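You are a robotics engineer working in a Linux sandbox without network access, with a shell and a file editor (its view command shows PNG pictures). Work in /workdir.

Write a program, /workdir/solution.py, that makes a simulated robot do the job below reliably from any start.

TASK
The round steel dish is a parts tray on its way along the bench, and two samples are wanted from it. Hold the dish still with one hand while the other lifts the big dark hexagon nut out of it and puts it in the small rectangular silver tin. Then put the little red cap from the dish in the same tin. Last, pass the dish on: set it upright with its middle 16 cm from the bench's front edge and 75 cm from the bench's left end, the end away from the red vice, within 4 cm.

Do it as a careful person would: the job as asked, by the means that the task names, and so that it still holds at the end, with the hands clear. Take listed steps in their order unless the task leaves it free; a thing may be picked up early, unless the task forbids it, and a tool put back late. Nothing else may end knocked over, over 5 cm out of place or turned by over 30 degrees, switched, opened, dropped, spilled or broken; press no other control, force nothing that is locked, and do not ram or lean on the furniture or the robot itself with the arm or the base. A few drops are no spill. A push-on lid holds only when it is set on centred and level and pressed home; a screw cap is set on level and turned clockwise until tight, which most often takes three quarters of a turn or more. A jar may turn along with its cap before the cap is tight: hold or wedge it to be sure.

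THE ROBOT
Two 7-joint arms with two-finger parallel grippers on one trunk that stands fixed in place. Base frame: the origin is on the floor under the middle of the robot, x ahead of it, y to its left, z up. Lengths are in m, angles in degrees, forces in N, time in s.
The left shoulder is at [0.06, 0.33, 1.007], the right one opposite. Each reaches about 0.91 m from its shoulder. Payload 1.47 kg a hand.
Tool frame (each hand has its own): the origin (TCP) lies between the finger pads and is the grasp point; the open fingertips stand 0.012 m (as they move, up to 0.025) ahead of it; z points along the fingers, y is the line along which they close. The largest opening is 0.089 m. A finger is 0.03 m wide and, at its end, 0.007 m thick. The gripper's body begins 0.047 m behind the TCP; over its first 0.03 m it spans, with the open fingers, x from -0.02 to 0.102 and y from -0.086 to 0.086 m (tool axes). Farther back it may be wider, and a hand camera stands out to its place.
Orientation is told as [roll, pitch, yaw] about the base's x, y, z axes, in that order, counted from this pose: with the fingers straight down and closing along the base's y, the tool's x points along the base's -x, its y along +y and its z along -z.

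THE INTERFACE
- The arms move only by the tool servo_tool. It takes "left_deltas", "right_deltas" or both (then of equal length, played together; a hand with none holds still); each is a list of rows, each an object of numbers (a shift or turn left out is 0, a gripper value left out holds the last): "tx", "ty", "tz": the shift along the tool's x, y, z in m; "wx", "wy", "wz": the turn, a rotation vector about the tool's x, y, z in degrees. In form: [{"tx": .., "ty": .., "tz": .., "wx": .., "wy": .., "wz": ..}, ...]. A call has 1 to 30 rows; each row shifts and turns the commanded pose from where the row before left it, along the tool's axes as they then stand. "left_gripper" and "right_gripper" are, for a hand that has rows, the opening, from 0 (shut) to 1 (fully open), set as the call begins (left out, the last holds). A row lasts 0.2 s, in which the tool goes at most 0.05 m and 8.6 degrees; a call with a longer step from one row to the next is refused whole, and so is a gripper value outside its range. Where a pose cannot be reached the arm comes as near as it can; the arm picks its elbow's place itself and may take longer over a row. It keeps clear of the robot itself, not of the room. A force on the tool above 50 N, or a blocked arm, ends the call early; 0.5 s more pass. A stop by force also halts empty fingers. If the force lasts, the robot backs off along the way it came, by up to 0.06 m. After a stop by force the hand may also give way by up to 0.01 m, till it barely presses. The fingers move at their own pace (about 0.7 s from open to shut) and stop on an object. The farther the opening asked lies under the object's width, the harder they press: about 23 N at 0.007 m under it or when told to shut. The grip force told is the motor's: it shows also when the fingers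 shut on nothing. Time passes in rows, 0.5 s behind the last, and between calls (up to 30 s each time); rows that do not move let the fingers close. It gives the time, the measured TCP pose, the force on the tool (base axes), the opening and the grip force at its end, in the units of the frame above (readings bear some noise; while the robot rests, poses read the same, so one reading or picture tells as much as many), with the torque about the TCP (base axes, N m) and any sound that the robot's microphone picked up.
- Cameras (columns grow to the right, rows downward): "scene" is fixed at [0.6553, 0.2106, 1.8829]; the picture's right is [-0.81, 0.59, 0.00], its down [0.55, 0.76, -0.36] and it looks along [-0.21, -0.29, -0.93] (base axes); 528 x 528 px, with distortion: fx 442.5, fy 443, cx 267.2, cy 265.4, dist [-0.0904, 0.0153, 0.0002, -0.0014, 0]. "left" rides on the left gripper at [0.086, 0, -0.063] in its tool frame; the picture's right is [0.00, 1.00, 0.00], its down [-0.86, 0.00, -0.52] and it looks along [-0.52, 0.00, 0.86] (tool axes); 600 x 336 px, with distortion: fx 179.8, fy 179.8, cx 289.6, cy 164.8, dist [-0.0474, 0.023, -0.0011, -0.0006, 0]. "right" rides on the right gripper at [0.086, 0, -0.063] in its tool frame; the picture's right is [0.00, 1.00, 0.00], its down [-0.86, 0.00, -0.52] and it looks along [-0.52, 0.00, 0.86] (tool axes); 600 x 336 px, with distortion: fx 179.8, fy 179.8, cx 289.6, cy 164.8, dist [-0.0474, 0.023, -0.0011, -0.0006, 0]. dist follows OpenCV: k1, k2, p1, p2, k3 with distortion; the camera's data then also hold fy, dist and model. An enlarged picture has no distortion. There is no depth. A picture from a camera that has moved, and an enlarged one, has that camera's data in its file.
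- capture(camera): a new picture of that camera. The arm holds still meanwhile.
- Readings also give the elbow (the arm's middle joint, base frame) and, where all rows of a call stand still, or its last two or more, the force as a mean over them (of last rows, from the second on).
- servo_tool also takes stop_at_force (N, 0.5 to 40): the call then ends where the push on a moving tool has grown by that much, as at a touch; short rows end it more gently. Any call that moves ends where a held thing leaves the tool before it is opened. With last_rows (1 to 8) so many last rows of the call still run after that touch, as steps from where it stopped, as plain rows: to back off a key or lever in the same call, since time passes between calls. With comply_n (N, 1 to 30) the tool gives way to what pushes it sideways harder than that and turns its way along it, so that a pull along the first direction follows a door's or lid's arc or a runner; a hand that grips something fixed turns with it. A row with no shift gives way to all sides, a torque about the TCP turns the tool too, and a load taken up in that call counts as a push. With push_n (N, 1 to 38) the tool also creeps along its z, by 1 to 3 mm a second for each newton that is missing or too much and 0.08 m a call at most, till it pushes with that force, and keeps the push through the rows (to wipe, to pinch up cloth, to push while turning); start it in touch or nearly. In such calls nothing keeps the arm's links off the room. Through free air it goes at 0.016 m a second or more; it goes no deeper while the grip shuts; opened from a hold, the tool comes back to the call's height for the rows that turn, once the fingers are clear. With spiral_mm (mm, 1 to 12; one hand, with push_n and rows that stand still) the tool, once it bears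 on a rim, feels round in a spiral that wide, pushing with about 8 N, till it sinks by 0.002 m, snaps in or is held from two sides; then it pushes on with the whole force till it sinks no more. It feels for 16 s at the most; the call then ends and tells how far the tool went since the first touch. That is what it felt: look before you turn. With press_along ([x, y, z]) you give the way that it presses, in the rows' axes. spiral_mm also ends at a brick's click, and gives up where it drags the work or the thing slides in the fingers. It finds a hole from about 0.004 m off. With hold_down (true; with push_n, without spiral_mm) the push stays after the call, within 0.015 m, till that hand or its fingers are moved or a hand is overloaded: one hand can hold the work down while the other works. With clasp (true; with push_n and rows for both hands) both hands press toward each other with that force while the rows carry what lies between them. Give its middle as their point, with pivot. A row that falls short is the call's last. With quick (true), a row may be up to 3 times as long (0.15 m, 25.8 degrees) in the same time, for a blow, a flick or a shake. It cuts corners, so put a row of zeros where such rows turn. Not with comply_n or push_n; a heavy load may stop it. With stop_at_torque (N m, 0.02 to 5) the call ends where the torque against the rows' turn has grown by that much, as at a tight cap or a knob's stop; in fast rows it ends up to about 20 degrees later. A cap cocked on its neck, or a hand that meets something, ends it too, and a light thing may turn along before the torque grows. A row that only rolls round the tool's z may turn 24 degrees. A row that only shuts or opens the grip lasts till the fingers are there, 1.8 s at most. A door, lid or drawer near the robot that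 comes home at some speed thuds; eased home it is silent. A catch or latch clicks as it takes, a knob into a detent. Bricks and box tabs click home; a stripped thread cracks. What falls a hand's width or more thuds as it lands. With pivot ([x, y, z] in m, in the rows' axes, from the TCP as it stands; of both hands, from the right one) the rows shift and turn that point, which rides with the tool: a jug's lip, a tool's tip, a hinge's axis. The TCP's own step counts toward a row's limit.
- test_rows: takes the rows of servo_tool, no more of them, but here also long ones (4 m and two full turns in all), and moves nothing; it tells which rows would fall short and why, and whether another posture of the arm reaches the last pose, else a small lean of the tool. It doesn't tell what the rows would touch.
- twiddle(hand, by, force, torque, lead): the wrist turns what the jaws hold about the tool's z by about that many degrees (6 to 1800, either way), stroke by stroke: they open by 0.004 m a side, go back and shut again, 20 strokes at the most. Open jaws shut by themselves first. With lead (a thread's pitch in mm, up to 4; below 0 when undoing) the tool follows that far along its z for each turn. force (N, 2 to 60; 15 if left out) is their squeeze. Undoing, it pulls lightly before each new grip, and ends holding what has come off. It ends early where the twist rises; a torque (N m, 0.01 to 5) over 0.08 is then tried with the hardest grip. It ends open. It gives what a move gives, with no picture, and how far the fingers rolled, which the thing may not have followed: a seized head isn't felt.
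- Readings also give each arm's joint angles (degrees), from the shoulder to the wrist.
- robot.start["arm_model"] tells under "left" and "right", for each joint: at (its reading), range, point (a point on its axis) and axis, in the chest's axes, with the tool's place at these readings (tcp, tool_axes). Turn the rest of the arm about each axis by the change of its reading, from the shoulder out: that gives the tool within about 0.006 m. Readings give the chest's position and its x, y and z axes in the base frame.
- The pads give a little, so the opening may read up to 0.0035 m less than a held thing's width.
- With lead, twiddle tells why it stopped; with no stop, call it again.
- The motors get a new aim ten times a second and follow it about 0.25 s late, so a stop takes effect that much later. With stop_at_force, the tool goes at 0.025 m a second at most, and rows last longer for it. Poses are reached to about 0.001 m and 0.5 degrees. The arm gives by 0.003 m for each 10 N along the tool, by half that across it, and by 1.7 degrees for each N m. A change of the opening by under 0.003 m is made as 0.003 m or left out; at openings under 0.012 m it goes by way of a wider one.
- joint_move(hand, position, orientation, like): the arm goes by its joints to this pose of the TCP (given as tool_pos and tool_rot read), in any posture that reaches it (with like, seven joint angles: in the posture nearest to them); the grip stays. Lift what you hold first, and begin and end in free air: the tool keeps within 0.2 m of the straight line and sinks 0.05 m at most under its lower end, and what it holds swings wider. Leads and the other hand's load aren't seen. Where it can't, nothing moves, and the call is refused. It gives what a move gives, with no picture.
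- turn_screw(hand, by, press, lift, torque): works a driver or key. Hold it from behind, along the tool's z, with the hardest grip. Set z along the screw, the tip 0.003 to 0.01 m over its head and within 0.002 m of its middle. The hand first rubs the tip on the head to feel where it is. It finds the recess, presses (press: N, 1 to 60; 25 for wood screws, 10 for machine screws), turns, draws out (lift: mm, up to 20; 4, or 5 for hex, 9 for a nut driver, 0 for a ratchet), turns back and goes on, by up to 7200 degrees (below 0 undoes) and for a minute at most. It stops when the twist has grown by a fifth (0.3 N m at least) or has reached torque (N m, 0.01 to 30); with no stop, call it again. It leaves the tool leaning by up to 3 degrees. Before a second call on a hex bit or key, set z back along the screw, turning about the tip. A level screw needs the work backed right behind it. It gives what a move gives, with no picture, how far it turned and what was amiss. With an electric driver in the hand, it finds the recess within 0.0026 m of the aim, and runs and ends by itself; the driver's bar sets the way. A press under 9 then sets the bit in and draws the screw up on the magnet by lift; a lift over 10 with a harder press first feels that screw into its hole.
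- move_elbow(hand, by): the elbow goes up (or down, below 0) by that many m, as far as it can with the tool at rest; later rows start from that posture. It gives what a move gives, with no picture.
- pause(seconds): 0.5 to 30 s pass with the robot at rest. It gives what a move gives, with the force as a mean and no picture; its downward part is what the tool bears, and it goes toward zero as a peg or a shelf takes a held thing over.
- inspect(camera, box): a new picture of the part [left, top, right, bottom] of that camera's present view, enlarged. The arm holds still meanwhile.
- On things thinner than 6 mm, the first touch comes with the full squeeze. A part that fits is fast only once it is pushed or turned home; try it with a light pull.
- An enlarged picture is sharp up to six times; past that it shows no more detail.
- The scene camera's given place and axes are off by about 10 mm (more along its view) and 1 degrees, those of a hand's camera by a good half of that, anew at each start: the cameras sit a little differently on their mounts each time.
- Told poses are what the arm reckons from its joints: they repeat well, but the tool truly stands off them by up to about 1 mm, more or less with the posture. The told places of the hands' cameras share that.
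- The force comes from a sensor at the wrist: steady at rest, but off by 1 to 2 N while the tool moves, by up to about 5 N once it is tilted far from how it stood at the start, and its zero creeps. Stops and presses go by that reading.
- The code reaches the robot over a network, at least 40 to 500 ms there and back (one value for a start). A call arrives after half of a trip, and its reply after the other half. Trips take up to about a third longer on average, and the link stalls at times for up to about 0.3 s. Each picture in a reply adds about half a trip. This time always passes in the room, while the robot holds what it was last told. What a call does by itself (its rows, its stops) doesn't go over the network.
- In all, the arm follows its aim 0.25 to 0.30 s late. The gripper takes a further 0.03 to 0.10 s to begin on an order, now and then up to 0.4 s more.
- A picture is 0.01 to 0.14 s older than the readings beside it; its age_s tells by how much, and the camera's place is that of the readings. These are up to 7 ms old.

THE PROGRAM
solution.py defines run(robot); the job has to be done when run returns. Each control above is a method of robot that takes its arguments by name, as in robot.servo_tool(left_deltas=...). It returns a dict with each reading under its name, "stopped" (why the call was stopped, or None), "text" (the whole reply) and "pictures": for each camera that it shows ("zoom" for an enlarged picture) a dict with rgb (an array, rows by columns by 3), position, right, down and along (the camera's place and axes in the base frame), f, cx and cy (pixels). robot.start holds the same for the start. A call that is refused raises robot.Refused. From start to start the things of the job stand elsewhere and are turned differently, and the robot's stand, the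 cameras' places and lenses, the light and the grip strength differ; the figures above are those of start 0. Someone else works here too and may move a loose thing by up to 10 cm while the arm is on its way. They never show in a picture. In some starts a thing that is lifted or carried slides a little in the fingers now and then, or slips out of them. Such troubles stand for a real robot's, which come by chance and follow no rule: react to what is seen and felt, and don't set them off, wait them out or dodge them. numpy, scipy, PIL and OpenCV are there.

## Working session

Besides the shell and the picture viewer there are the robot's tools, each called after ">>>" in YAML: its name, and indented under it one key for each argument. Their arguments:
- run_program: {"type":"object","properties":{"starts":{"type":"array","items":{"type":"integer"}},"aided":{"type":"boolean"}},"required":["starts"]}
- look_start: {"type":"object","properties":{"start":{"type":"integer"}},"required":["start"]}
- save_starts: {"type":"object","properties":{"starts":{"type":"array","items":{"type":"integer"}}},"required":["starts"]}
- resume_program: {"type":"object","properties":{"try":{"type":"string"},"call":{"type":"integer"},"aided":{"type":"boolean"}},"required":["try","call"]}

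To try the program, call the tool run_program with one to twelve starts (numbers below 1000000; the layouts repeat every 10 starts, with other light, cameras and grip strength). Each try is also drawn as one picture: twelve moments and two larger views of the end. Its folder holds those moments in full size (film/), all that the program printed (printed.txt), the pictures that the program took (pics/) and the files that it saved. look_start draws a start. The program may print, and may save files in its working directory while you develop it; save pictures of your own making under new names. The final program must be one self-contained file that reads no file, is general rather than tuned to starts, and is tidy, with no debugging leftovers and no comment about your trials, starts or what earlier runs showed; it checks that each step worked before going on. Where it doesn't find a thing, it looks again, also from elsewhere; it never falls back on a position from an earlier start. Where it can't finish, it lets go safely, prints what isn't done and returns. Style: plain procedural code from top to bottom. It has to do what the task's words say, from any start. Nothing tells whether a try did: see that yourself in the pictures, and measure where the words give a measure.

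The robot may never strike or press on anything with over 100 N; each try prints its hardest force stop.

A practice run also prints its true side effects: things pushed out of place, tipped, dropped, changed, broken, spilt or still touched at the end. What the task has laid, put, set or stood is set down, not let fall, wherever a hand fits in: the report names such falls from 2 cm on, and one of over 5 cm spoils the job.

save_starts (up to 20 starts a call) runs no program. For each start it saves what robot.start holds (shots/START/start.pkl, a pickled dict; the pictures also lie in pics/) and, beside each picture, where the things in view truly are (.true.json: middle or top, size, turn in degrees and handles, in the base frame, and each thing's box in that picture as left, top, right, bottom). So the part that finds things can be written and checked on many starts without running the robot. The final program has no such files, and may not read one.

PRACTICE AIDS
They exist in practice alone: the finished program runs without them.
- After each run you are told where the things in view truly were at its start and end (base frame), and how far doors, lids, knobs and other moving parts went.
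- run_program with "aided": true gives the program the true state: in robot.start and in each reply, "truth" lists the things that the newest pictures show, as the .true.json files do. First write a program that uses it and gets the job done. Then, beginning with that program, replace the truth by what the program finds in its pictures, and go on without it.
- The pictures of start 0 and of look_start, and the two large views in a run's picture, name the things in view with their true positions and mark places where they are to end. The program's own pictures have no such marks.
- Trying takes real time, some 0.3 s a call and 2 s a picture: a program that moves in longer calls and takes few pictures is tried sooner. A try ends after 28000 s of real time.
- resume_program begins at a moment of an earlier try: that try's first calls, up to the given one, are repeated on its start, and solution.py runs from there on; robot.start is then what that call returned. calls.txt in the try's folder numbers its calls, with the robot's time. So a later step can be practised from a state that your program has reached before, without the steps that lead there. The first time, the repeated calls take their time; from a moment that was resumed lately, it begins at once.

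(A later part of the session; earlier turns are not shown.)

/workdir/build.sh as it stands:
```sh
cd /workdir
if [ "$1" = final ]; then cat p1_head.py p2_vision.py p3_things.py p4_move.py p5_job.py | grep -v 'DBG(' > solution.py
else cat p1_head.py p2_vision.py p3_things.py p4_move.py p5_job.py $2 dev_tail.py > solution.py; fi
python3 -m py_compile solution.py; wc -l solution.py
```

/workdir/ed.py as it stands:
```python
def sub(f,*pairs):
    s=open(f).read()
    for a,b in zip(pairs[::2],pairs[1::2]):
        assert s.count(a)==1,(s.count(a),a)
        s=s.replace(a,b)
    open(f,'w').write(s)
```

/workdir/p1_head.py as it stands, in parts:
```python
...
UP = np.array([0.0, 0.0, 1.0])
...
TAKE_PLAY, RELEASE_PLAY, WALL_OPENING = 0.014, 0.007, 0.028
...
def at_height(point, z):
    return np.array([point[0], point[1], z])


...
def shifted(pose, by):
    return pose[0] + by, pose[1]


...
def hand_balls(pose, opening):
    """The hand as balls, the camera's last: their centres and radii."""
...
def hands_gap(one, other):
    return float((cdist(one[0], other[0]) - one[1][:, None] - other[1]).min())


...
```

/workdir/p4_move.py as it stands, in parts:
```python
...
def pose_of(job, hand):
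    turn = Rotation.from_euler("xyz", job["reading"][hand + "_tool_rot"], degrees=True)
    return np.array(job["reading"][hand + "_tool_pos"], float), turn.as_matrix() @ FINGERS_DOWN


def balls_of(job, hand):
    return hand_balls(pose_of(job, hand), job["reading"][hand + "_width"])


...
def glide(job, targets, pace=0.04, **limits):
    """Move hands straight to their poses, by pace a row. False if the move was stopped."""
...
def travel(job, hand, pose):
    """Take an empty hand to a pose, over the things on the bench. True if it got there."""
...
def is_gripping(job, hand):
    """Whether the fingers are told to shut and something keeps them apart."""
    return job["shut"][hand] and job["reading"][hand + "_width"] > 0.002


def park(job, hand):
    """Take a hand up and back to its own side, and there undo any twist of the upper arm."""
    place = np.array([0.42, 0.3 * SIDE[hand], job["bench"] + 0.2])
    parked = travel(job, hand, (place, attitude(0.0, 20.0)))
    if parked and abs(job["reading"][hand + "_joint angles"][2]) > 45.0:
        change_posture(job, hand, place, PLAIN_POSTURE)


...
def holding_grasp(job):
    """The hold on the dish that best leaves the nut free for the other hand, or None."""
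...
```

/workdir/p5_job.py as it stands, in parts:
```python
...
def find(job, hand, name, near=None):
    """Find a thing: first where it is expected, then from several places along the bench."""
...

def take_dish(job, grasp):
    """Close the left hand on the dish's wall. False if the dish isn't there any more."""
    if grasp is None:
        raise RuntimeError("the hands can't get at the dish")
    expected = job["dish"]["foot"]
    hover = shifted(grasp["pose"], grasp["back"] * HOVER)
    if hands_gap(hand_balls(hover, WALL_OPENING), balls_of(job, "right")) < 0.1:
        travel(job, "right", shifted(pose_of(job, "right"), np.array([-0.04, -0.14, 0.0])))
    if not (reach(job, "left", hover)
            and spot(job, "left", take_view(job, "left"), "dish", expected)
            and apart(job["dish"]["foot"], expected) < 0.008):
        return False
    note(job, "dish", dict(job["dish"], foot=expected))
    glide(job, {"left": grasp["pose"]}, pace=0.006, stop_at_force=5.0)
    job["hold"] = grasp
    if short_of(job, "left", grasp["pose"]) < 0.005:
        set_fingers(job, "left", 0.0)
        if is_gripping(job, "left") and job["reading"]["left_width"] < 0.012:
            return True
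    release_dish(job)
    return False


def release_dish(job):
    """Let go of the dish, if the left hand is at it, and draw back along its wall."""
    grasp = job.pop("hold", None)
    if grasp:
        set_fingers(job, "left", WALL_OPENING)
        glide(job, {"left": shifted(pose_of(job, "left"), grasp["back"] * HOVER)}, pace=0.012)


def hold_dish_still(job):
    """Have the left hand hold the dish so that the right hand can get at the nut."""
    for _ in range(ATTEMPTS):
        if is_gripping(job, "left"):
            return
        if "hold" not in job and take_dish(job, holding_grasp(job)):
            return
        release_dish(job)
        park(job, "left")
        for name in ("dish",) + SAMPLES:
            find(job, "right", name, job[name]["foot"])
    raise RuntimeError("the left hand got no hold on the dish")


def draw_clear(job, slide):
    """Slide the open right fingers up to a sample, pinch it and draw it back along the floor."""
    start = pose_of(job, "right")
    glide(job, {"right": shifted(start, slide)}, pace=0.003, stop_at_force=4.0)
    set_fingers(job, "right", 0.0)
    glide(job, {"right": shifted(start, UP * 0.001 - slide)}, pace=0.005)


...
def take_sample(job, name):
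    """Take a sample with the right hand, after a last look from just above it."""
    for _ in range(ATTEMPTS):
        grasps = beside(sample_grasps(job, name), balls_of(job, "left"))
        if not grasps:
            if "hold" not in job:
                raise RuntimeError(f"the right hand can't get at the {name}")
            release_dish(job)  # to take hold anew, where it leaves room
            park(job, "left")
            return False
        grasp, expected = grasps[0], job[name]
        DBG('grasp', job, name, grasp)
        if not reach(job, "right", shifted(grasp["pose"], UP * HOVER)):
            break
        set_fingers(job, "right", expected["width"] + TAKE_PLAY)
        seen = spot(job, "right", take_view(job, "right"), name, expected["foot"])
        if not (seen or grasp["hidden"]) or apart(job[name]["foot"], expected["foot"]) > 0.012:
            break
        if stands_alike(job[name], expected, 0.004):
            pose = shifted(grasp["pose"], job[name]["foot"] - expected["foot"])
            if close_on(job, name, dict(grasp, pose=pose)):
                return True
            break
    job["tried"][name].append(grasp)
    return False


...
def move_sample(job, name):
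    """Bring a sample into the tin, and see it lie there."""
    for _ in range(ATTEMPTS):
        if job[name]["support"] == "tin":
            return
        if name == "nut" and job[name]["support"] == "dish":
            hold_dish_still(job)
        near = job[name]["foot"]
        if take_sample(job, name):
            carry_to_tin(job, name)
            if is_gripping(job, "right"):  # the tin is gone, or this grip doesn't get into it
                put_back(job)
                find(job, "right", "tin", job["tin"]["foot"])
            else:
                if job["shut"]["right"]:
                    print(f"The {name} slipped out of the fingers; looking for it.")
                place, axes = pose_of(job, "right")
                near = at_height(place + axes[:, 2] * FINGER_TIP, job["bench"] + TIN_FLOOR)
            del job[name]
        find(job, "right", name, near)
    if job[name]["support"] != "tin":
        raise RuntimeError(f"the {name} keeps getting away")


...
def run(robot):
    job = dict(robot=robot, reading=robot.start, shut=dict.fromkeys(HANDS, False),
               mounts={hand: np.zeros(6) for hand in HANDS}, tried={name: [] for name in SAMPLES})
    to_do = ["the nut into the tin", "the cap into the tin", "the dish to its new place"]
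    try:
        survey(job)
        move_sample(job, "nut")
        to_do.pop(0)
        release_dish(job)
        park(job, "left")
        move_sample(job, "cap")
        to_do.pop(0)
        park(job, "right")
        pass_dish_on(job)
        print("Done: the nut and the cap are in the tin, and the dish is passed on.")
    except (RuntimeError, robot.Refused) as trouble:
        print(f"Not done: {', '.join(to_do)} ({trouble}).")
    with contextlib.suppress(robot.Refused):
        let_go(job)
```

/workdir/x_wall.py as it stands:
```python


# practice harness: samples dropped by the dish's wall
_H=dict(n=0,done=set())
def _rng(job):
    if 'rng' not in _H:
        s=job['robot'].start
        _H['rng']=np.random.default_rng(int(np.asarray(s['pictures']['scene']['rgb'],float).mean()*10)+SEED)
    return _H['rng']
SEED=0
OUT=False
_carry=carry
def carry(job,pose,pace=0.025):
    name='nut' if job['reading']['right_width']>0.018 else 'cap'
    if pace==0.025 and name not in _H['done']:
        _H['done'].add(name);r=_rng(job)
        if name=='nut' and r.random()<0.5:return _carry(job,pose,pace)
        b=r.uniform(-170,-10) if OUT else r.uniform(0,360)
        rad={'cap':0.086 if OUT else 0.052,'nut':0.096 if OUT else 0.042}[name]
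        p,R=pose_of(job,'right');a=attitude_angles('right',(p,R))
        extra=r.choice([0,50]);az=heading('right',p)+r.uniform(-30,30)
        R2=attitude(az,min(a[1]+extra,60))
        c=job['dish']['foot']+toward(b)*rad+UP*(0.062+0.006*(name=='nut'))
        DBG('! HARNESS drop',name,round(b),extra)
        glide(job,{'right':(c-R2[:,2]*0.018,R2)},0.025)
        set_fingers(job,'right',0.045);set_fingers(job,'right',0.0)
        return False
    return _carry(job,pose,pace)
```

```bash
cd /workdir && awk '/HARNESS/{f=1} f' runs/026_start84/log.txt | grep -v '^  glide' | sed 's/ J [-0-9 ]*|//' | cut -c1-130 | head -24; for d in runs/026*; do echo $d $(grep -E '^grasp|HARNESS' $d/log.txt | awk '/HARNESS/{printf "[drop %s] ",$4} /^grasp/{printf "%s%s ",$2,($3=="SLIDE"?"S":"")}'); done
```

```text
! HARNESS drop nut 111 0
  see dish #21 0.684 -0.052 0.930 0.0 1 bench 0.82 ok err 1 -1 tilt 1
  see nut #22 0.674 -0.008 0.944 51.0 180 dish 0.73 ok err 1 -1 tilt 91
  see dish #23 0.684 -0.050 0.930 0.0 1 bench 0.81 ok err 1 1 tilt 0
  see nut #24 0.673 -0.008 0.944 51.0 180 dish 0.79 ok err 0 -1 tilt 90
  see dish #25 0.683 -0.051 0.930 0.0 1 bench 0.72 ok err 0 -0 tilt 0
grasp nut  -39 35 0 cost 6.96 gap 0.007 left 0.0059 [0.0, -0.6, -0.1]
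! glide right 0.612 -0.183 1.030 -39 35 0 e 49.7 w 0.0 F -0.3 -0.1 0.6  t 130.9 right hand out of reach, approached as far as the 
! glide right 0.666 -0.003 1.030 -39 35 0 e 236.1 w 0.0 F -0.5 -0.5 0.6  t 131.8 right hand out of reach, approached as far as the
! glide right 0.666 -0.003 1.024 -39 35 0 e 236.3 w 0.0 F -0.5 -0.4 0.6  t 132.7 right hand out of reach, approached as far as the
! glide right 0.666 -0.003 1.024 -39 35 0 e 236.3 w 0.0 F -0.6 -0.4 0.6  t 133.6 right hand out of reach, approached as far as the
! glide right 0.666 -0.003 1.024 -39 35 0 e 236.3 w 0.0 F -0.6 -0.4 0.7  t 134.5 right hand out of reach, approached as far as the
! glide right 0.666 -0.003 1.024 -39 35 0 e 236.3 w 0.0 F -0.7 -0.5 0.7  t 135.4 right hand out of reach, approached as far as the
! glide right 0.612 -0.183 1.030 -39 35 0 e 75.0 w 0.0 F -0.4 -0.2 0.2  t 139.3 right hand out of reach, approached as far as the 
! glide right 0.666 -0.003 1.030 -39 35 0 e 245.1 w 0.0 F -0.6 -0.5 0.6  t 140.2 right hand out of reach, approached as far as the
! glide right 0.666 -0.003 1.024 -39 35 0 e 245.8 w 0.0 F -0.5 -0.3 0.6  t 141.1 right hand out of reach, approached as far as the
! glide right 0.666 -0.003 1.024 -39 35 0 e 245.8 w 0.0 F -0.4 -0.4 0.6  t 142.0 right hand out of reach, approached as far as the
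! glide right 0.666 -0.003 1.024 -39 35 0 e 245.8 w 0.0 F -0.5 -0.4 0.7  t 142.9 right hand out of reach, approached as far as the
! glide right 0.666 -0.003 1.024 -39 35 0 e 245.8 w 0.0 F -0.4 -0.5 0.6  t 143.8 right hand out of reach, approached as far as the
! glide right 0.528 -0.131 1.044 -32 45 0 e 53.2 w 0.0 F -0.7 -0.6 0.9  t 147.7 right hand out of reach, approached as far as the 
! glide right 0.582 0.049 1.044 -32 45 0 e 240.7 w 0.0 F -0.4 -0.6 1.0  t 148.6 right hand out of reach, approached as far as the 
! glide right 0.582 0.049 1.044 -32 45 0 e 240.7 w 0.0 F -0.5 -0.8 0.9  t 149.6 right hand out of reach, approached as far as the 
! glide right 0.582 0.049 1.044 -32 45 0 e 240.7 w 0.0 F -0.6 -0.8 0.9  t 150.4 right hand out of reach, approached as far as the 
! glide right 0.582 0.049 1.044 -32 45 0 e 240.7 w 0.0 F -0.4 -0.7 1.1  t 151.4 right hand out of reach, approached as far as the 
runs/026_start80 nut [drop nut] nut cap [drop cap] capS cap
runs/026_start81 nut [drop nut] nutS nut cap [drop cap] capS cap cap
runs/026_start82 nut [drop nut] nut cap [drop cap] capS cap
runs/026_start83 nut [drop nut] nutS nut nut nut nutS nut nut nutS nutS
runs/026_start84 nut [drop nut] nut
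runs/026_start85 nut cap [drop cap] capS cap
runs/026_start86 nut [drop nut] nutS nut cap [drop cap] capS capS capS cap
runs/026_start87 nut cap [drop cap] capS cap
runs/026_start88 nut nut [drop nut] nutS nut cap cap [drop cap] cap
runs/026_start89 nut cap [drop cap] capS cap
runs/026_start90 nut cap [drop cap] capS cap
runs/026_start94 nut [drop nut] nut cap [drop cap] capS capS capS capS cap
```

```bash
cd /workdir && awk '/place nut/{f=1} f' runs/026_start84/log.txt | sed 's/right hand out of reach.*//; s/ F [-0-9. ]*t / t /' | cut -c1-150 | uniq -w 45 | head -40
```

```text
place nut -65 20 0 cost 0.53
  glide right 0.688 -0.065 1.012 30 20 -0 e 1.0 w 0.03 t 94.9 J 45 29 -31 81 22 55 -19 |
! HARNESS drop nut 111 0
  glide right 0.660 -0.015 1.015 29 20 0 e 0.5 w 0.03 t 96.5 J 52 29 -33 81 20 55 -13 |
  glide right 0.660 -0.014 1.030 30 20 0 e 0.2 w 0.0 t 101.2 J 52 28 -33 79 20 57 -13 |
  glide right 0.600 -0.046 1.077 28 25 0 e 1.0 w 0.0 t 102.7 J 62 8 -37 100 7 49 -4 |
  see dish #21 0.684 -0.052 0.930 0.0 1 bench 0.82 ok err 1 -1 tilt 1
  see nut #22 0.674 -0.008 0.944 51.0 180 dish 0.73 ok err 1 -1 tilt 91
  glide left 0.709 0.037 1.024 -20 15 20 e 0.4 w 0.0281 t 108.3 J 12 39 11 60 14 66 -1 |
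  glide left 0.420 0.300 1.130 0 20 0 e 0.8 w 0.0281 t 111.4 J 1 -38 3 130 1 68 4 |
  glide right 0.606 -0.043 1.077 28 25 0 e 0.6 w 0.0 t 112.5 J 61 10 -36 98 8 49 -5 |
  see dish #23 0.684 -0.050 0.930 0.0 1 bench 0.81 ok err 1 1 tilt 0
  see nut #24 0.673 -0.008 0.944 51.0 180 dish 0.79 ok err 0 -1 tilt 90
  glide right 0.566 -0.183 1.077 28 25 0 e 1.5 w 0.0 t 116.5 J 56 -12 -38 118 -3 47 -9 |
  glide left 0.599 -0.081 1.030 -70 0 -20 e 0.7 w 0.0281 t 120.3 J 30 37 23 60 -33 78 -18 |
  glide left 0.599 -0.081 1.021 -70 0 -20 e 0.3 w 0.0281 t 121.4 J 29 36 23 63 -33 76 -17 |
  see dish #25 0.683 -0.051 0.930 0.0 1 bench 0.72 ok err 0 -0 tilt 0
  glide left 0.615 -0.075 0.974 -70 0 -20 e 1.5 w 0.0281 t 124.5 J 28 39 22 67 -34 70 -16 |
grasp nut  -39 35 0 cost 6.96 gap 0.007 left 0.0059 [0.0, -0.6, -0.1]
  glide right 0.512 -0.363 1.076 27 25 -0 e 0.8 w 0.0 t 128.6 J 47 -33 -47 127 -14 54 -21 |
! glide right 0.612 -0.183 1.030 -39 35 0 e 49.7 w 0.0 t 130.9 J 33 -6 -15 120 -33 44 61 | 
! glide right 0.666 -0.003 1.030 -39 35 0 e 236.1 w 0.0 t 131.8 J 33 -6 -15 121 -33 44 61 | 
! glide right 0.666 -0.003 1.024 -39 35 0 e 236.3 w 0.0 t 132.7 J 33 -6 -15 121 -33 44 61 | 
  glide right 0.420 -0.300 1.130 -0 20 0 e 1.3 w 0.0 t 137.6 J 38 -42 -20 129 -21 72 24 |
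! glide right 0.612 -0.183 1.030 -39 35 0 e 75.0 w 0.0 t 139.3 J 32 -10 -10 121 -31 53 64 | 
! glide right 0.666 -0.003 1.030 -39 35 0 e 245.1 w 0.0 t 140.2 J 32 -10 -10 121 -31 52 64 | 
! glide right 0.666 -0.003 1.024 -39 35 0 e 245.8 w 0.0 t 141.1 J 32 -10 -10 121 -31 52 64 | 
  glide right 0.499 -0.398 1.059 -27 30 0 e 0.4 w 0.0 t 145.8 J 24 -30 -25 137 -35 48 46 |
! glide right 0.528 -0.131 1.044 -32 45 0 e 53.2 w 0.0 t 147.7 J 28 -13 3 128 -47 53 87 | 
! glide right 0.582 0.049 1.044 -32 45 0 e 240.7 w 0.0 t 148.6 J 28 -13 3 128 -47 53 87 | 
  see dish #26 0.683 -0.048 0.930 0.0 1 bench 0.39 NO err -1 2 tilt 0
  see nut #27 0.710 -0.016 0.944 138.0 180 dish 0.32 NO err 37 -10 tilt 90
  see nut #27 0.613 -0.095 0.930 12.0 60 bench 0.39 NO err -60 -89 tilt 90
  glide right 0.492 -0.208 1.044 88 45 0 e 0.6 w 0.0 t 159.2 J 92 -65 -71 124 -23 61 -56 |
  see dish #28 0.589 -0.166 0.930 0.0 1 bench 0.29 NO err -95 -116 tilt 0
  see nut #29 0.705 -0.040 0.944 111.0 180 dish 0.28 NO err 32 -34 tilt 90
  see nut #29 0.666 -0.105 0.944 45.0 60 dish 0.34 NO err -7 -99 tilt 90
  glide right 0.497 -0.227 1.080 51 45 0 e 0.4 w 0.0 t 164.2 J 69 -53 -56 140 -25 38 -24 |
  see nut #30 0.869 -0.137 0.930 45.0 60 bench 0.44 NO err 196 -131 tilt 90
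  glide right 0.443 -0.407 1.080 51 45 0 e 0.9 w 0.0 t 170.8 J 52 -72 -58 136 -26 61 -41 |
```

```bash
cd /workdir && for s in 86 94; do echo == $s; awk '/HARNESS drop cap/{f=1} /place cap/{if(f)exit} f' runs/026_start$s/log.txt | grep -E 'see|grasp|0\.9[67][0-9] ' | sed 's/ J [-0-9 ]*|//; s/stopped in row \([0-9]*\) (\([a-z]*\) hand): the force on the tool changed by as much as/STOP\1/' | cut -c1-110; done
```

```text
== 86
  see dish #33 0.580 -0.004 0.929 0.0 1 bench 0.79 ok err -1 -2 tilt 0
  see cap #33 0.534 0.009 0.943 0.0 15 dish 1.00 ok err 0 -0 tilt 0
grasp cap SLIDE -15 0 0 cost 0.73 gap 0.224 left 0.0281 [0.0, -0.3, 0.1]
  see cap #34 0.533 0.009 0.943 0.0 15 dish 0.97 ok err -1 -0 tilt 0
  glide right 0.555 0.003 0.968 -15 0 0 e 0.9 w 0.0288 F 0.1 1.1 1.7  t 213.5
! glide right 0.543 0.007 0.969 -15 0 -0 e 8.1 w 0.0288 F -0.1 0.7 -0.3 STOP4  t 214.8
  glide right 0.566 0.000 0.970 -15 0 -0 e 0.5 w 0.0 F 0.2 0.7 -0.5  t 218.3
  see dish #35 0.580 -0.004 0.929 0.0 1 bench 0.75 ok err -1 -2 tilt 0
  see cap #35 0.528 0.010 0.943 0.0 15 dish 0.98 ok err 0 -0 tilt 0
grasp cap SLIDE 165 10 0 cost 1.22 gap 0.211 left 0.0281 [0.0, -0.2, 0.0]
  see cap #36 0.530 0.010 0.943 0.0 15 dish 1.00 ok err 2 -0 tilt 0
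  glide right 0.556 0.003 0.970 165 10 0 e 0.5 w 0.0288 F 0.4 0.7 1.2  t 238.9
! glide right 0.544 0.006 0.971 165 10 0 e 10.1 w 0.0288 F -0.3 1.1 0.9 STOP3  t 240.1
  glide right 0.567 -0.000 0.972 165 10 0 e 0.6 w 0.0 F -0.3 1.0 -0.6  t 243.4
  see dish #37 0.580 -0.004 0.929 0.0 1 bench 0.73 ok err -1 -2 tilt 0
  see cap #37 0.528 0.010 0.943 0.0 15 dish 1.00 ok err 0 -0 tilt 0
grasp cap SLIDE -15 -10 0 cost 1.50 gap 0.234 left 0.0281 [0.1, -0.3, 0.1]
  see cap #38 0.526 0.010 0.943 0.0 15 dish 0.89 ok err -2 -0 tilt 0
  glide right 0.552 0.003 0.970 -15 -10 0 e 0.8 w 0.0288 F -0.3 0.7 -0.1  t 263.7
  glide right 0.540 0.006 0.971 -15 -10 -0 e 0.4 w 0.0288 F 1.9 0.6 0.4  t 265.5
  glide right 0.564 -0.001 0.972 -15 -10 -0 e 1.0 w 0.0149 F 0.0 0.8 -0.1  t 268.9
  see dish #39 0.580 -0.004 0.929 0.0 1 bench 0.79 ok err 0 -2 tilt 0
  see cap #39 0.552 0.003 0.943 0.0 15 dish 1.00 ok err 1 -0 tilt 0
grasp cap  30 5 0 cost 0.00 gap 0.218 left 0.0281 [-0.3, -0.3, 0.1]
  see cap #40 0.552 0.003 0.943 0.0 15 dish 1.00 ok err 1 -0 tilt 0
  glide right 0.551 0.002 0.969 30 5 0 e 1.0 w 0.0293 F -0.2 0.6 -0.3  t 287.9
== 94
  see dish #29 0.682 -0.049 0.929 0.0 1 bench 0.87 ok err 0 0 tilt 0
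  see cap #29 0.639 -0.077 0.943 0.0 15 dish 1.00 ok err 1 1 tilt 0
grasp cap SLIDE 30 5 0 cost 1.15 gap 0.333 left 0.0281 [-0.1, 0.2, 0.3]
  see cap #30 0.638 -0.077 0.943 0.0 15 dish 0.98 ok err 0 1 tilt 0
  glide right 0.655 -0.067 0.969 30 5 0 e 1.8 w 0.0288 F 0.0 0.3 3.5  t 169.9
! glide right 0.645 -0.073 0.971 30 5 -0 e 10.2 w 0.0288 F 0.1 0.1 2.6 STOP3  t 171.1
! glide right 0.666 -0.061 0.972 30 5 -0 e 2.1 w 0.0 F 0.2 -0.6 0.7 stopped in row 4 (right hand): the held th
  see dish #31 0.682 -0.049 0.929 0.0 1 bench 0.86 ok err 0 -1 tilt 0
  see cap #31 0.637 -0.075 0.943 0.0 15 dish 1.00 ok err 1 1 tilt 0
grasp cap SLIDE 30 5 0 cost 1.59 gap 0.330 left 0.0281 [-0.1, 0.1, 0.3]
  see cap #32 0.637 -0.075 0.943 0.0 15 dish 0.98 ok err 1 1 tilt 0
  glide right 0.654 -0.065 0.969 30 5 0 e 2.0 w 0.0288 F -0.2 -0.7 3.3  t 190.0
! glide right 0.644 -0.071 0.971 30 5 0 e 10.2 w 0.0288 F -0.4 -0.7 2.5 STOP3  t 191.2
! glide right 0.665 -0.059 0.972 30 5 0 e 3.1 w 0.0 F -0.1 -0.2 0.5 stopped in row 3 (right hand): the held th
  see dish #33 0.681 -0.049 0.929 0.0 1 bench 0.85 ok err 0 0 tilt 0
  see cap #33 0.636 -0.074 0.943 0.0 15 dish 1.00 ok err 1 1 tilt 0
grasp cap SLIDE 30 5 0 cost 2.01 gap 0.328 left 0.0281 [-0.2, 0.2, 0.4]
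  see cap #34 0.635 -0.073 0.943 0.0 15 dish 0.98 ok err 0 2 tilt 0
  glide right 0.652 -0.063 0.969 30 5 0 e 1.6 w 0.0288 F 1.3 0.1 2.6  t 210.1
! glide right 0.641 -0.069 0.971 30 5 -0 e 9.5 w 0.0288 F 0.4 0.0 2.3 STOP4  t 211.4
! glide right 0.662 -0.057 0.972 30 5 -0 e 1.0 w 0.0 F -0.4 -0.1 0.2 stopped in row 4 (right hand): the held t
  see dish #35 0.679 -0.050 0.929 0.0 1 bench 0.85 ok err 0 0 tilt 0
  see cap #35 0.632 -0.075 0.943 0.0 15 dish 1.00 ok err 0 0 tilt 0
grasp cap SLIDE 30 5 0 cost 2.93 gap 0.327 left 0.0281 [-0.1, 0.3, 0.5]
  see cap #36 0.632 -0.074 0.943 0.0 15 dish 0.98 ok err 0 1 tilt 0
! glide right 0.649 -0.064 0.969 30 5 0 e 2.3 w 0.0228 F 0.1 -0.2 1.4 STOP8  t 231.7
  glide right 0.649 -0.064 0.973 30 5 0 e 0.3 w 0.0228 F 0.3 -0.2 0.4  t 232.7
  glide right 0.639 -0.070 0.972 30 5 0 e 0.6 w 0.0228 F 0.2 -0.2 0.1  t 234.6
  glide right 0.660 -0.058 0.973 30 5 0 e 0.5 w 0.0149 F 0.0 -0.1 0.0  t 238.0
  see dish #37 0.679 -0.051 0.929 0.0 1 bench 0.83 ok err 0 -1 tilt 0
  see cap #37 0.653 -0.062 0.943 0.0 15 dish 1.00 ok err 1 1 tilt 0
grasp cap  30 15 0 cost 0.10 gap 0.324 left 0.0281 [0.1, 0.1, 0.4]
  see cap #38 0.652 -0.062 0.943 0.0 15 dish 1.00 ok err 0 1 tilt 0
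! glide right 0.649 -0.063 0.971 30 15 0 e 1.5 w 0.0288 F 0.1 -0.6 0.6 STOP9  t 254.9
  glide right 0.649 -0.063 0.974 30 15 0 e 0.2 w 0.0288 F 0.2 -0.5 0.2  t 256.0
```

```bash
cd /workdir && python3 - <<'EOF'
from ed import sub
sub('p5_job.py',
'''    start = pose_of(job, "right")
    glide(job, {"right": shifted(start, slide)}, pace=0.003, stop_at_force=4.0)
''','''    start = shifted(pose_of(job, "right"), UP * 0.0015)
    glide(job, {"right": start})
    glide(job, {"right": shifted(start, slide)}, pace=0.003, stop_at_force=4.0)
''',
'''def take_dish(job, grasp):''','''def make_room(job, balls):
    """Take the empty right hand aside if it is near where the left one has to work."""
    if hands_gap(balls, balls_of(job, "right")) < 0.1:
        travel(job, "right", shifted(pose_of(job, "right"), np.array([-0.04, -0.14, 0.01])))


def take_dish(job, grasp):''',
'''    if hands_gap(hand_balls(hover, WALL_OPENING), balls_of(job, "right")) < 0.1:
        travel(job, "right", shifted(pose_of(job, "right"), np.array([-0.04, -0.14, 0.0])))
''','''    make_room(job, hand_balls(hover, WALL_OPENING))
''',
'''        if is_gripping(job, "left"):
            return
        if "hold" not in job and take_dish(job, holding_grasp(job)):
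            return
        release_dish(job)
''','''        if take_dish(job, holding_grasp(job)):
            return
''',
'''            if "hold" not in job:
                raise RuntimeError(f"the right hand can't get at the {name}")
            release_dish(job)  # to take hold anew, where it leaves room
            park(job, "left")
''','',
'''        near = job[name]["foot"]
        if take_sample''','''        sought = {name: job[name]["foot"]}
        if take_sample''',
'''                find(job, "right", "tin", job["tin"]["foot"])
''','''                sought = {"tin": job["tin"]["foot"], **sought}
''',
'''                near = at_height(place + axes''','''                sought[name] = at_height(place + axes''',
'''        find(job, "right", name, near)
    if job[name]["support"] != "tin":
        raise RuntimeError(f"the {name} keeps getting away")''','''        if "hold" in job:
            make_room(job, balls_of(job, "left"))
            release_dish(job)
            park(job, "left")
        for thing, near in sought.items():
            find(job, "right", thing, near)
    if job[name]["support"] != "tin":
        raise RuntimeError(f"the right hand gets no lasting hold of the {name}")''',
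'''        release_dish(job)
        park(job, "left")
        move_sample(job, "cap")''','''        move_sample(job, "cap")''')
sub('x_wall.py','extra=r.choice([0,50]);',"extra=r.choice([0,50]) if name=='cap' else 0;",'SEED=0','SEED=1')
EOF
bash build.sh dev x_wall.py
cat > sq.sh <<'EOF'
for d in runs/$1*; do echo $d $(grep -E '^grasp|HARNESS|posture' $d/log.txt | awk '/HARNESS/{printf "[%s %s %s %s] ",$3,$4,$5,$6} /posture/{printf "P "} /^grasp/{printf "%s%s ",$2,($3=="SLIDE"?"S":"")}') $(tail -1 $d/printed.txt | cut -c1-4); done
EOF
```

```text
1261 solution.py
```

>>> run_program:
  starts: [80,81,82,83,84,85,86,87,88,89]
  aided: true

```text
start 80: the program ran to its end; ended at 542 s after 278 calls; force stops 0; side effects: none; picture: runs/027_start80/film.png
truly, at the start (base frame, m): steel parts dish middle [0.68, 0.0, 0.951], turned -90.0 degrees; head nut middle [0.688, -0.012, 0.954], turned -90.0 degrees; small rocker cover middle [0.582, -0.343, 0.95], turned 116.0 degrees; dust cap middle [0.655, 0.02, 0.951], turned -90.0 degrees; workbench front edge top [0.645, 0.05, 0.93], turned -90.0 degrees
truly, at the end (base frame, m): steel parts dish middle [0.682, 0.239, 0.951], turned -94.0 degrees; head nut middle [0.565, -0.352, 0.944], turned -31.0 degrees; small rocker cover middle [0.582, -0.343, 0.95], turned 116.0 degrees; dust cap middle [0.599, -0.334, 0.941], turned -64.0 degrees; workbench front edge top [0.645, 0.05, 0.93], turned -90.0 degrees; spanner drawer middle [0.671, -0.285, 0.8], slid to 0.0 (shut 0.0, open 0.34); wire brush middle [0.821, 0.34, 0.948], turned -87.0 degrees
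truly, parts that move: spanner drawer slides from 0 (shut) to 340 (open) mm: 0 at the start, 0 to 0 on the way, 0 at the end; gauge plunger slides from 0 (shut) to 10 (open) mm: 2 at the start, 2 to 2 on the way, 2 at the end
The nut slipped out of the fingers; looking for it.
The cap slipped out of the fingers; looking for it.
Done: the nut and the cap are in the tin, and the dish is passed on.

start 81: the program ran to its end; ended at 264 s after 130 calls; force stops 0; side effects: none; picture: runs/027_start81/film.png
truly, at the start (base frame, m): steel parts dish middle [0.68, -0.1, 0.951], turned -90.0 degrees; head nut middle [0.688, -0.112, 0.954], turned -90.0 degrees; small rocker cover middle [0.609, -0.501, 0.95], turned 114.0 degrees; dust cap middle [0.655, -0.08, 0.951], turned -90.0 degrees; workbench front edge top [0.645, -0.05, 0.93], turned -90.0 degrees
truly, at the end (base frame, m): steel parts dish middle [0.681, 0.139, 0.951], turned -92.0 degrees; head nut middle [0.627, -0.492, 0.944], turned -157.0 degrees; small rocker cover middle [0.609, -0.501, 0.95], turned 114.0 degrees; dust cap middle [0.59, -0.508, 0.941], turned -12.0 degrees; workbench front edge top [0.645, -0.05, 0.93], turned -90.0 degrees; spanner drawer middle [0.672, -0.385, 0.8], slid to 0.0 (shut 0.0, open 0.34)
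truly, parts that move: spanner drawer slides from 0 (shut) to 340 (open) mm: 0 at the start, 0 to 0 on the way, 0 at the end; gauge plunger slides from 0 (shut) to 10 (open) mm: 2 at the start, 2 to 2 on the way, 2 at the end; lamp switch turns from -12 (shut) to 12 (open) degrees: 12 at the start, 12 to 12 on the way, 12 at the end; socket drawer slides from 0 (shut) to 340 (open) mm: 0 at the start, 0 to 0 on the way, 0 at the end
The cap slipped out of the fingers; looking for it.
Done: the nut and the cap are in the tin, and the dish is passed on.

start 82: the program ran to its end; ended at 228 s after 122 calls; force stops 0; side effects: none; picture: runs/027_start82/film.png
truly, at the start (base frame, m): steel parts dish middle [0.58, -0.1, 0.951], turned -90.0 degrees; head nut middle [0.588, -0.112, 0.954], turned -90.0 degrees; small rocker cover middle [0.51, -0.399, 0.95], turned -94.0 degrees; dust cap middle [0.555, -0.08, 0.951], turned -90.0 degrees; workbench front edge top [0.545, -0.05, 0.93], turned -90.0 degrees; wire brush middle [0.721, 0.24, 0.948], turned -87.0 degrees
truly, at the end (base frame, m): steel parts dish middle [0.58, 0.138, 0.951], turned -90.0 degrees; head nut middle [0.532, -0.399, 0.944], turned -179.0 degrees; small rocker cover middle [0.51, -0.399, 0.95], turned -94.0 degrees; dust cap middle [0.49, -0.398, 0.941], turned -59.0 degrees; workbench front edge top [0.545, -0.05, 0.93], turned -90.0 degrees; wire brush middle [0.721, 0.24, 0.948], turned -87.0 degrees; spanner drawer middle [0.571, -0.385, 0.8], slid to 0.0 (shut 0.0, open 0.34); rubber mallet middle [0.745, -0.1, 0.959], turned -86.0 degrees; inlet valve middle [0.775, -0.53, 1.024], turned -90.0 degrees
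truly, parts that move: spanner drawer slides from 0 (shut) to 340 (open) mm: 0 at the start, 0 to 0 on the way, 0 at the end; gauge plunger slides from 0 (shut) to 10 (open) mm: 2 at the start, 2 to 2 on the way, 2 at the end; lamp switch turns from -12 (shut) to 12 (open) degrees: 12 at the start, 12 to 12 on the way, 12 at the end
The cap slipped out of the fingers; looking for it.
Done: the nut and the cap are in the tin, and the dish is passed on.

start 83: the program ran to its end; ended at 219 s after 108 calls; force stops 0; side effects: none; picture: runs/027_start83/film.png
truly, at the start (base frame, m): steel parts dish middle [0.63, -0.05, 0.951], turned -90.0 degrees; head nut middle [0.638, -0.062, 0.954], turned -90.0 degrees; small rocker cover middle [0.677, -0.388, 0.95], turned -17.0 degrees; dust cap middle [0.605, -0.03, 0.951], turned -90.0 degrees; workbench front edge top [0.595, 0.0, 0.93], turned -90.0 degrees
truly, at the end (base frame, m): steel parts dish middle [0.631, 0.178, 0.951], turned -93.0 degrees; head nut middle [0.67, -0.407, 0.944], turned -105.0 degrees; small rocker cover middle [0.677, -0.388, 0.95], turned -17.0 degrees; dust cap middle [0.682, -0.369, 0.941], turned 125.0 degrees; workbench front edge top [0.595, 0.0, 0.93], turned -90.0 degrees; spanner drawer middle [0.621, -0.335, 0.8], slid to 0.0 (shut 0.0, open 0.34); wire brush middle [0.771, 0.29, 0.948], turned -87.0 degrees; rubber mallet middle [0.795, -0.05, 0.959], turned -86.0 degrees
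truly, parts that move: spanner drawer slides from 0 (shut) to 340 (open) mm: 0 at the start, 0 to 0 on the way, 0 at the end; gauge plunger slides from 0 (shut) to 10 (open) mm: 2 at the start, 2 to 2 on the way, 2 at the end; socket drawer slides from 0 (shut) to 340 (open) mm: 0 at the start, 0 to 0 on the way, 0 at the end
The cap slipped out of the fingers; looking for it.
Done: the nut and the cap are in the tin, and the dish is passed on.

start 84: the program ran to its end; ended at 234 s after 122 calls; force stops 0; side effects: none; picture: runs/027_start84/film.png
truly, at the start (base frame, m): steel parts dish middle [0.68, -0.05, 0.951], turned -90.0 degrees; head nut middle [0.688, -0.062, 0.954], turned -90.0 degrees; small rocker cover middle [0.73, -0.514, 0.95], turned 25.0 degrees; dust cap middle [0.655, -0.03, 0.951], turned -90.0 degrees; workbench front edge top [0.645, 0.0, 0.93], turned -90.0 degrees
truly, at the end (base frame, m): steel parts dish middle [0.684, 0.188, 0.951], turned -88.0 degrees; head nut middle [0.739, -0.533, 0.944], turned -175.0 degrees; small rocker cover middle [0.73, -0.514, 0.95], turned 25.0 degrees; dust cap middle [0.721, -0.499, 0.941], turned 173.0 degrees; workbench front edge top [0.645, 0.0, 0.93], turned -90.0 degrees; spanner drawer middle [0.671, -0.335, 0.8], slid to 0.0 (shut 0.0, open 0.34); wire brush middle [0.821, 0.29, 0.948], turned -87.0 degrees
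truly, parts that move: spanner drawer slides from 0 (shut) to 340 (open) mm: 0 at the start, 0 to 0 on the way, 0 at the end; gauge plunger slides from 0 (shut) to 10 (open) mm: 2 at the start, 2 to 2 on the way, 2 at the end
The cap slipped out of the fingers; looking for it.
Done: the nut and the cap are in the tin, and the dish is passed on.

start 85: the program ran to its end; ended at 258 s after 122 calls; force stops 0; side effects: none; picture: runs/027_start85/film.png
truly, at the start (base frame, m): steel parts dish middle [0.63, -0.05, 0.951], turned -90.0 degrees; head nut middle [0.638, -0.062, 0.954], turned -90.0 degrees; small rocker cover middle [0.548, -0.381, 0.95], turned 91.0 degrees; dust cap middle [0.605, -0.03, 0.951], turned -90.0 degrees; workbench front edge top [0.595, 0.0, 0.93], turned -90.0 degrees
truly, at the end (base frame, m): steel parts dish middle [0.632, 0.19, 0.951], turned -91.0 degrees; head nut middle [0.53, -0.384, 0.944], turned -177.0 degrees; small rocker cover middle [0.549, -0.383, 0.95], turned 90.0 degrees; dust cap middle [0.569, -0.384, 0.941], turned -79.0 degrees; workbench front edge top [0.595, 0.0, 0.93], turned -90.0 degrees; spanner drawer middle [0.621, -0.335, 0.8], slid to 0.0 (shut 0.0, open 0.34); wire brush middle [0.771, 0.29, 0.948], turned -87.0 degrees; rubber mallet middle [0.795, -0.05, 0.959], turned -86.0 degrees
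truly, parts that move: spanner drawer slides from 0 (shut) to 340 (open) mm: 0 at the start, 0 to 0 on the way, 0 at the end; gauge plunger slides from 0 (shut) to 10 (open) mm: 2 at the start, 2 to 2 on the way, 2 at the end; lamp switch turns from -12 (shut) to 12 (open) degrees: 12 at the start, 12 to 12 on the way, 12 at the end
The cap slipped out of the fingers; looking for it.
Done: the nut and the cap are in the tin, and the dish is passed on.

start 86: the program ran to its end; ended at 320 s after 161 calls; force stops 0; side effects: none; picture: runs/027_start86/film.png
truly, at the start (base frame, m): steel parts dish middle [0.58, 0.0, 0.951], turned -90.0 degrees; head nut middle [0.588, -0.012, 0.954], turned -90.0 degrees; small rocker cover middle [0.642, -0.324, 0.95], turned 0.0 degrees; dust cap middle [0.555, 0.02, 0.951], turned -90.0 degrees; workbench front edge top [0.545, 0.05, 0.93], turned -90.0 degrees
truly, at the end (base frame, m): steel parts dish middle [0.582, 0.237, 0.951], turned -91.0 degrees; head nut middle [0.644, -0.348, 0.944], turned -150.0 degrees; small rocker cover middle [0.642, -0.324, 0.95], turned 0.0 degrees; dust cap middle [0.642, -0.309, 0.941], turned 49.0 degrees; workbench front edge top [0.545, 0.05, 0.93], turned -90.0 degrees; wire brush middle [0.721, 0.34, 0.948], turned -87.0 degrees; inlet valve middle [0.775, -0.43, 1.024], turned -90.0 degrees; rubber mallet middle [0.745, 0.0, 0.959], turned -86.0 degrees; exhaust valve middle [0.775, -0.52, 1.024], turned -90.0 degrees
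truly, parts that move: spanner drawer slides from 0 (shut) to 340 (open) mm: 0 at the start, 0 to 0 on the way, 0 at the end; gauge plunger slides from 0 (shut) to 10 (open) mm: 2 at the start, 2 to 2 on the way, 2 at the end
The nut slipped out of the fingers; looking for it.
The cap slipped out of the fingers; looking for it.
Done: the nut and the cap are in the tin, and the dish is passed on.

start 87: the program ran to its end; ended at 248 s after 124 calls; force stops 0; side effects: none; picture: runs/027_start87/film.png
truly, at the start (base frame, m): steel parts dish middle [0.68, -0.05, 0.951], turned -90.0 degrees; head nut middle [0.688, -0.062, 0.954], turned -90.0 degrees; small rocker cover middle [0.619, -0.413, 0.95], turned -160.0 degrees; dust cap middle [0.655, -0.03, 0.951], turned -90.0 degrees; workbench front edge top [0.645, 0.0, 0.93], turned -90.0 degrees
truly, at the end (base frame, m): steel parts dish middle [0.683, 0.177, 0.951], turned -94.0 degrees; head nut middle [0.626, -0.433, 0.944], turned 171.0 degrees; small rocker cover middle [0.619, -0.413, 0.95], turned -160.0 degrees; dust cap middle [0.612, -0.395, 0.941], turned -135.0 degrees; workbench front edge top [0.645, 0.0, 0.93], turned -90.0 degrees; spanner drawer middle [0.671, -0.335, 0.8], slid to 0.0 (shut 0.0, open 0.34); wire brush middle [0.821, 0.29, 0.948], turned -87.0 degrees
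truly, parts that move: spanner drawer slides from 0 (shut) to 340 (open) mm: 0 at the start, 0 to 0 on the way, 0 at the end; gauge plunger slides from 0 (shut) to 10 (open) mm: 2 at the start, 2 to 2 on the way, 2 at the end; lamp switch turns from -12 (shut) to 12 (open) degrees: 12 at the start, 12 to 12 on the way, 12 at the end; socket drawer slides from 0 (shut) to 340 (open) mm: 0 at the start, 0 to 0 on the way, 0 at the end
The cap slipped out of the fingers; looking for it.
Done: the nut and the cap are in the tin, and the dish is passed on.

start 88: the program ran to its end; ended at 324 s after 152 calls; force stops 0; side effects: none; picture: runs/027_start88/film.png
truly, at the start (base frame, m): steel parts dish middle [0.58, -0.05, 0.951], turned -90.0 degrees; head nut middle [0.588, -0.062, 0.954], turned -90.0 degrees; small rocker cover middle [0.589, -0.459, 0.95], turned 153.0 degrees; dust cap middle [0.555, -0.03, 0.951], turned -90.0 degrees; workbench front edge top [0.545, 0.0, 0.93], turned -90.0 degrees
truly, at the end (base frame, m): steel parts dish middle [0.582, 0.186, 0.951], turned -91.0 degrees; head nut middle [0.579, -0.479, 0.944], turned -124.0 degrees; small rocker cover middle [0.589, -0.459, 0.95], turned 153.0 degrees; dust cap middle [0.597, -0.441, 0.941], turned -30.0 degrees; workbench front edge top [0.545, 0.0, 0.93], turned -90.0 degrees; wire brush middle [0.721, 0.29, 0.948], turned -87.0 degrees; spanner drawer middle [0.571, -0.335, 0.8], slid to 0.0 (shut 0.0, open 0.34); rubber mallet middle [0.745, -0.05, 0.959], turned -86.0 degrees; inlet valve middle [0.775, -0.48, 1.024], turned -90.0 degrees
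truly, parts that move: spanner drawer slides from 0 (shut) to 340 (open) mm: 0 at the start, 0 to 0 on the way, 0 at the end; gauge plunger slides from 0 (shut) to 10 (open) mm: 2 at the start, 2 to 2 on the way, 2 at the end
The nut slipped out of the fingers; looking for it.
The cap slipped out of the fingers; looking for it.
Done: the nut and the cap are in the tin, and the dish is passed on.

start 89: the program ran to its end; ended at 333 s after 187 calls; force stops 0; side effects: none; picture: runs/027_start89/film.png
truly, at the start (base frame, m): steel parts dish middle [0.68, -0.05, 0.951], turned -90.0 degrees; head nut middle [0.688, -0.062, 0.954], turned -90.0 degrees; small rocker cover middle [0.657, -0.336, 0.95], turned 153.0 degrees; dust cap middle [0.655, -0.03, 0.951], turned -90.0 degrees; workbench front edge top [0.645, 0.0, 0.93], turned -90.0 degrees
truly, at the end (base frame, m): steel parts dish middle [0.68, 0.191, 0.951], turned -91.0 degrees; head nut middle [0.672, -0.32, 0.949], turned -130.0 degrees; small rocker cover middle [0.658, -0.337, 0.95], turned 153.0 degrees; dust cap middle [0.652, -0.357, 0.941], turned 20.0 degrees; workbench front edge top [0.645, 0.0, 0.93], turned -90.0 degrees; spanner drawer middle [0.671, -0.335, 0.8], slid to 0.0 (shut 0.0, open 0.34); wire brush middle [0.821, 0.29, 0.948], turned -87.0 degrees
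truly, parts that move: spanner drawer slides from 0 (shut) to 340 (open) mm: 0 at the start, 0 to 0 on the way, 0 at the end; gauge plunger slides from 0 (shut) to 10 (open) mm: 2 at the start, 2 to 2 on the way, 2 at the end
The nut slipped out of the fingers; looking for it.
The cap slipped out of the fingers; looking for it.
Done: the nut and the cap are in the tin, and the dish is passed on.
```

```bash
cd /workdir && bash sq.sh 027
```

```text
runs/027_start80 P P P P nut [drop nut 360 0] nut nut nut nutS nutS nut nut cap [drop cap 305 50] capS cap Done
runs/027_start81 P P P P nut cap [drop cap 161 0] capS cap P Done
runs/027_start82 P nut cap [drop cap 279 0] capS cap Done
runs/027_start83 P P nut cap [drop cap 83 50] cap Done
runs/027_start84 P P P nut cap [drop cap 254 0] capS cap Done
runs/027_start85 P nut cap [drop cap 194 50] capS cap Done
runs/027_start86 P nut [drop nut 126 0] nut nut cap cap [drop cap 187 50] capS cap Done
runs/027_start87 P P P P nut cap [drop cap 82 50] capS cap Done
runs/027_start88 P nut [drop nut 115 0] nut cap [drop cap 92 50] capS cap P Done
runs/027_start89 P P P P P nut [drop nut 152 0] nutS nut cap cap [drop cap 136 0] capS cap Done
```

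```bash
cd /workdir && awk '/HARNESS drop nut/{f=1} /place nut/{if(f)exit} f' runs/027_start80/log.txt | grep -E 'see|grasp|right.* 0\.9[67][0-9] |^!' | sed 's/ J [-0-9 ]*|//; s/stopped in row \([0-9]*\) (\([a-z]*\) hand): the force on the tool changed by as much as/STOP\1/' | cut -c1-110; grep -h posture runs/027_start89/log.txt runs/027_start88/log.txt | cut -c1-140
```

```text
! HARNESS drop nut 360 0
  see dish #21 0.680 -0.001 0.929 0.0 1 bench 0.82 ok err -1 -1 tilt 0
  see nut #22 0.719 -0.003 0.943 27.0 60 dish 0.85 ok err -1 -1 tilt 0
  see dish #23 0.678 -0.003 0.929 0.0 1 bench 0.67 ok err -3 -3 tilt 0
grasp nut  57 35 0 cost 4.20 gap 0.023 left 0.0041 [0.7, 0.5, 0.4]
  see nut #25 0.720 -0.003 0.943 24.0 60 dish 0.74 ok err -0 -0 tilt 0
! glide right 0.715 -0.010 0.973 57 35 0 e 5.3 w 0.0372 F -0.3 0.8 2.5 STOP9  t 150.9
  glide right 0.714 -0.009 0.979 57 36 0 e 0.9 w 0.0372 F 0.3 1.1 2.2  t 152.1
  see dish #26 0.680 -0.002 0.929 0.0 1 bench 0.81 ok err 0 -2 tilt 0
  see nut #27 0.719 -0.004 0.943 24.0 60 dish 0.86 ok err 0 -1 tilt 0
  see dish #28 0.679 -0.004 0.929 0.0 1 bench 0.67 ok err -1 -4 tilt 0
grasp nut  54 40 0 cost 4.22 gap 0.023 left 0.0041 [0.7, 0.4, 0.3]
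  see nut #30 0.720 -0.004 0.943 27.0 60 dish 0.87 ok err 1 -0 tilt 0
! glide right 0.714 -0.012 0.973 54 40 0 e 4.7 w 0.0376 F 0.2 1.3 2.6 STOP9  t 195.1
  glide right 0.713 -0.011 0.979 54 40 -0 e 0.8 w 0.0376 F 1.7 1.0 2.8  t 196.3
  see dish #31 0.680 -0.002 0.929 0.0 1 bench 0.85 ok err 0 -1 tilt 0
  see nut #32 0.719 -0.005 0.943 24.0 60 dish 0.86 ok err 0 -1 tilt 0
  see dish #33 0.680 -0.004 0.929 0.0 1 bench 0.67 ok err 0 -3 tilt 0
grasp nut  54 35 -0 cost 4.62 gap 0.022 left 0.0036 [0.8, 0.1, 0.5]
  see nut #35 0.719 -0.005 0.943 24.0 60 dish 0.83 ok err 0 -1 tilt 0
! glide right 0.715 -0.012 0.973 54 35 -0 e 7.8 w 0.0376 F 0.5 0.9 2.5 STOP8  t 239.8
  see dish #36 0.679 -0.002 0.929 0.0 1 bench 0.82 ok err -1 -2 tilt 0
  see nut #37 0.718 -0.005 0.943 24.0 60 dish 0.86 ok err -1 -1 tilt 0
  see dish #38 0.678 -0.004 0.929 0.0 1 bench 0.68 ok err -2 -4 tilt 0
grasp nut SLIDE 54 15 0 cost 4.67 gap 0.021 left 0.0036 [2.4, -1.1, 1.1]
  see nut #40 0.718 -0.005 0.943 24.0 60 dish 0.79 ok err 0 -1 tilt 0
! glide right 0.702 -0.028 0.972 54 15 0 e 4.7 w 0.0376 F 0.1 1.3 1.4 STOP9  t 283.2
  glide right 0.702 -0.027 0.978 54 15 -0 e 1.2 w 0.0376 F 0.6 0.8 1.5  t 284.4
  see dish #41 0.678 -0.001 0.929 0.0 1 bench 0.83 ok err -1 -1 tilt 0
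  see nut #42 0.718 -0.005 0.943 21.0 60 dish 0.86 ok err -0 -1 tilt 0
  see dish #43 0.677 0.001 0.929 0.0 1 bench 0.67 ok err -2 1 tilt 0
grasp nut SLIDE 51 15 0 cost 5.04 gap 0.018 left 0.0053 [0.0, 1.5, 0.2]
  see nut #45 0.718 -0.006 0.943 24.0 60 dish 0.69 ok err 0 -1 tilt 2
  glide right 0.701 -0.028 0.972 51 15 0 e 1.7 w 0.0372 F -0.5 2.4 4.0  t 325.8
  glide right 0.701 -0.026 0.975 51 15 0 e 1.2 w 0.0372 F -0.2 3.0 2.5  t 327.0
  glide right 0.709 -0.017 0.975 51 15 0 e 2.1 w 0.0372 F -1.6 0.6 2.2  t 329.1
  glide right 0.693 -0.036 0.976 51 15 0 e 0.8 w 0.0299 F 1.0 0.9 1.2  t 333.0
  see dish #46 0.678 -0.002 0.929 0.0 1 bench 0.80 ok err -1 -1 tilt 0
  see nut #47 0.703 -0.024 0.943 21.0 60 dish 0.85 ok err 0 -1 tilt 0
  see dish #48 0.678 -0.004 0.929 0.0 1 bench 0.61 ok err -1 -3 tilt 0
grasp nut  -9 15 0 cost 2.67 gap 0.010 left 0.0032 [0.8, 0.7, 0.8]
  see nut #50 0.699 -0.025 0.943 21.0 60 dish 0.77 ok err -1 -1 tilt 1
grasp nut  -9 15 0 cost 2.29 gap 0.009 left 0.0032 [0.5, 0.3, 0.6]
  see nut #52 0.699 -0.025 0.943 18.0 60 dish 0.78 ok err -1 -1 tilt 1
  glide right 0.696 -0.024 0.972 -9 15 0 e 0.5 w 0.0384 F 0.6 1.0 0.3  t 382.3
! posture left [ 12.  38.   6.  44. -21. 104. 110.] [13.3, 42.4, -1.5, 34.0, -14.2, 109.6, 111.0] 20.1 None
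! posture right [ 14.  40.  -8.  41.  -9. 106. 110.] [17.5, 43.1, -14.3, 33.8, -5.2, 110.0, 109.4] 21.2 None
! posture left [ 160.  -60. -129.   38.  -25.  108. -101.] [154.6, -50.6, -123.3, 31.8, -26.4, 111.8, -99.2] 37.4 None
! posture left [  0. -40.   0. 130.   0.  70.   0.] [0.7, -38.1, 3.7, 130.2, 0.8, 68.0, 3.7] 50.6 None
! posture right [ -10.   41.    5.   40.   10.  106. -113.] [-12.7, 43.7, 11.3, 32.9, 6.2, 109.9, -112.3] 51.6 None
! posture left [  0. -40.   0. 130.   0.  70.   0.] [0.6, -38.0, 3.7, 129.8, 1.1, 68.3, 3.8] 53.6 None
! posture right [  0. -40.   0. 130.   0.  70.   0.] [0.3, -38.1, 3.9, 130.0, 1.1, 68.1, 3.7] 293.7 None
```

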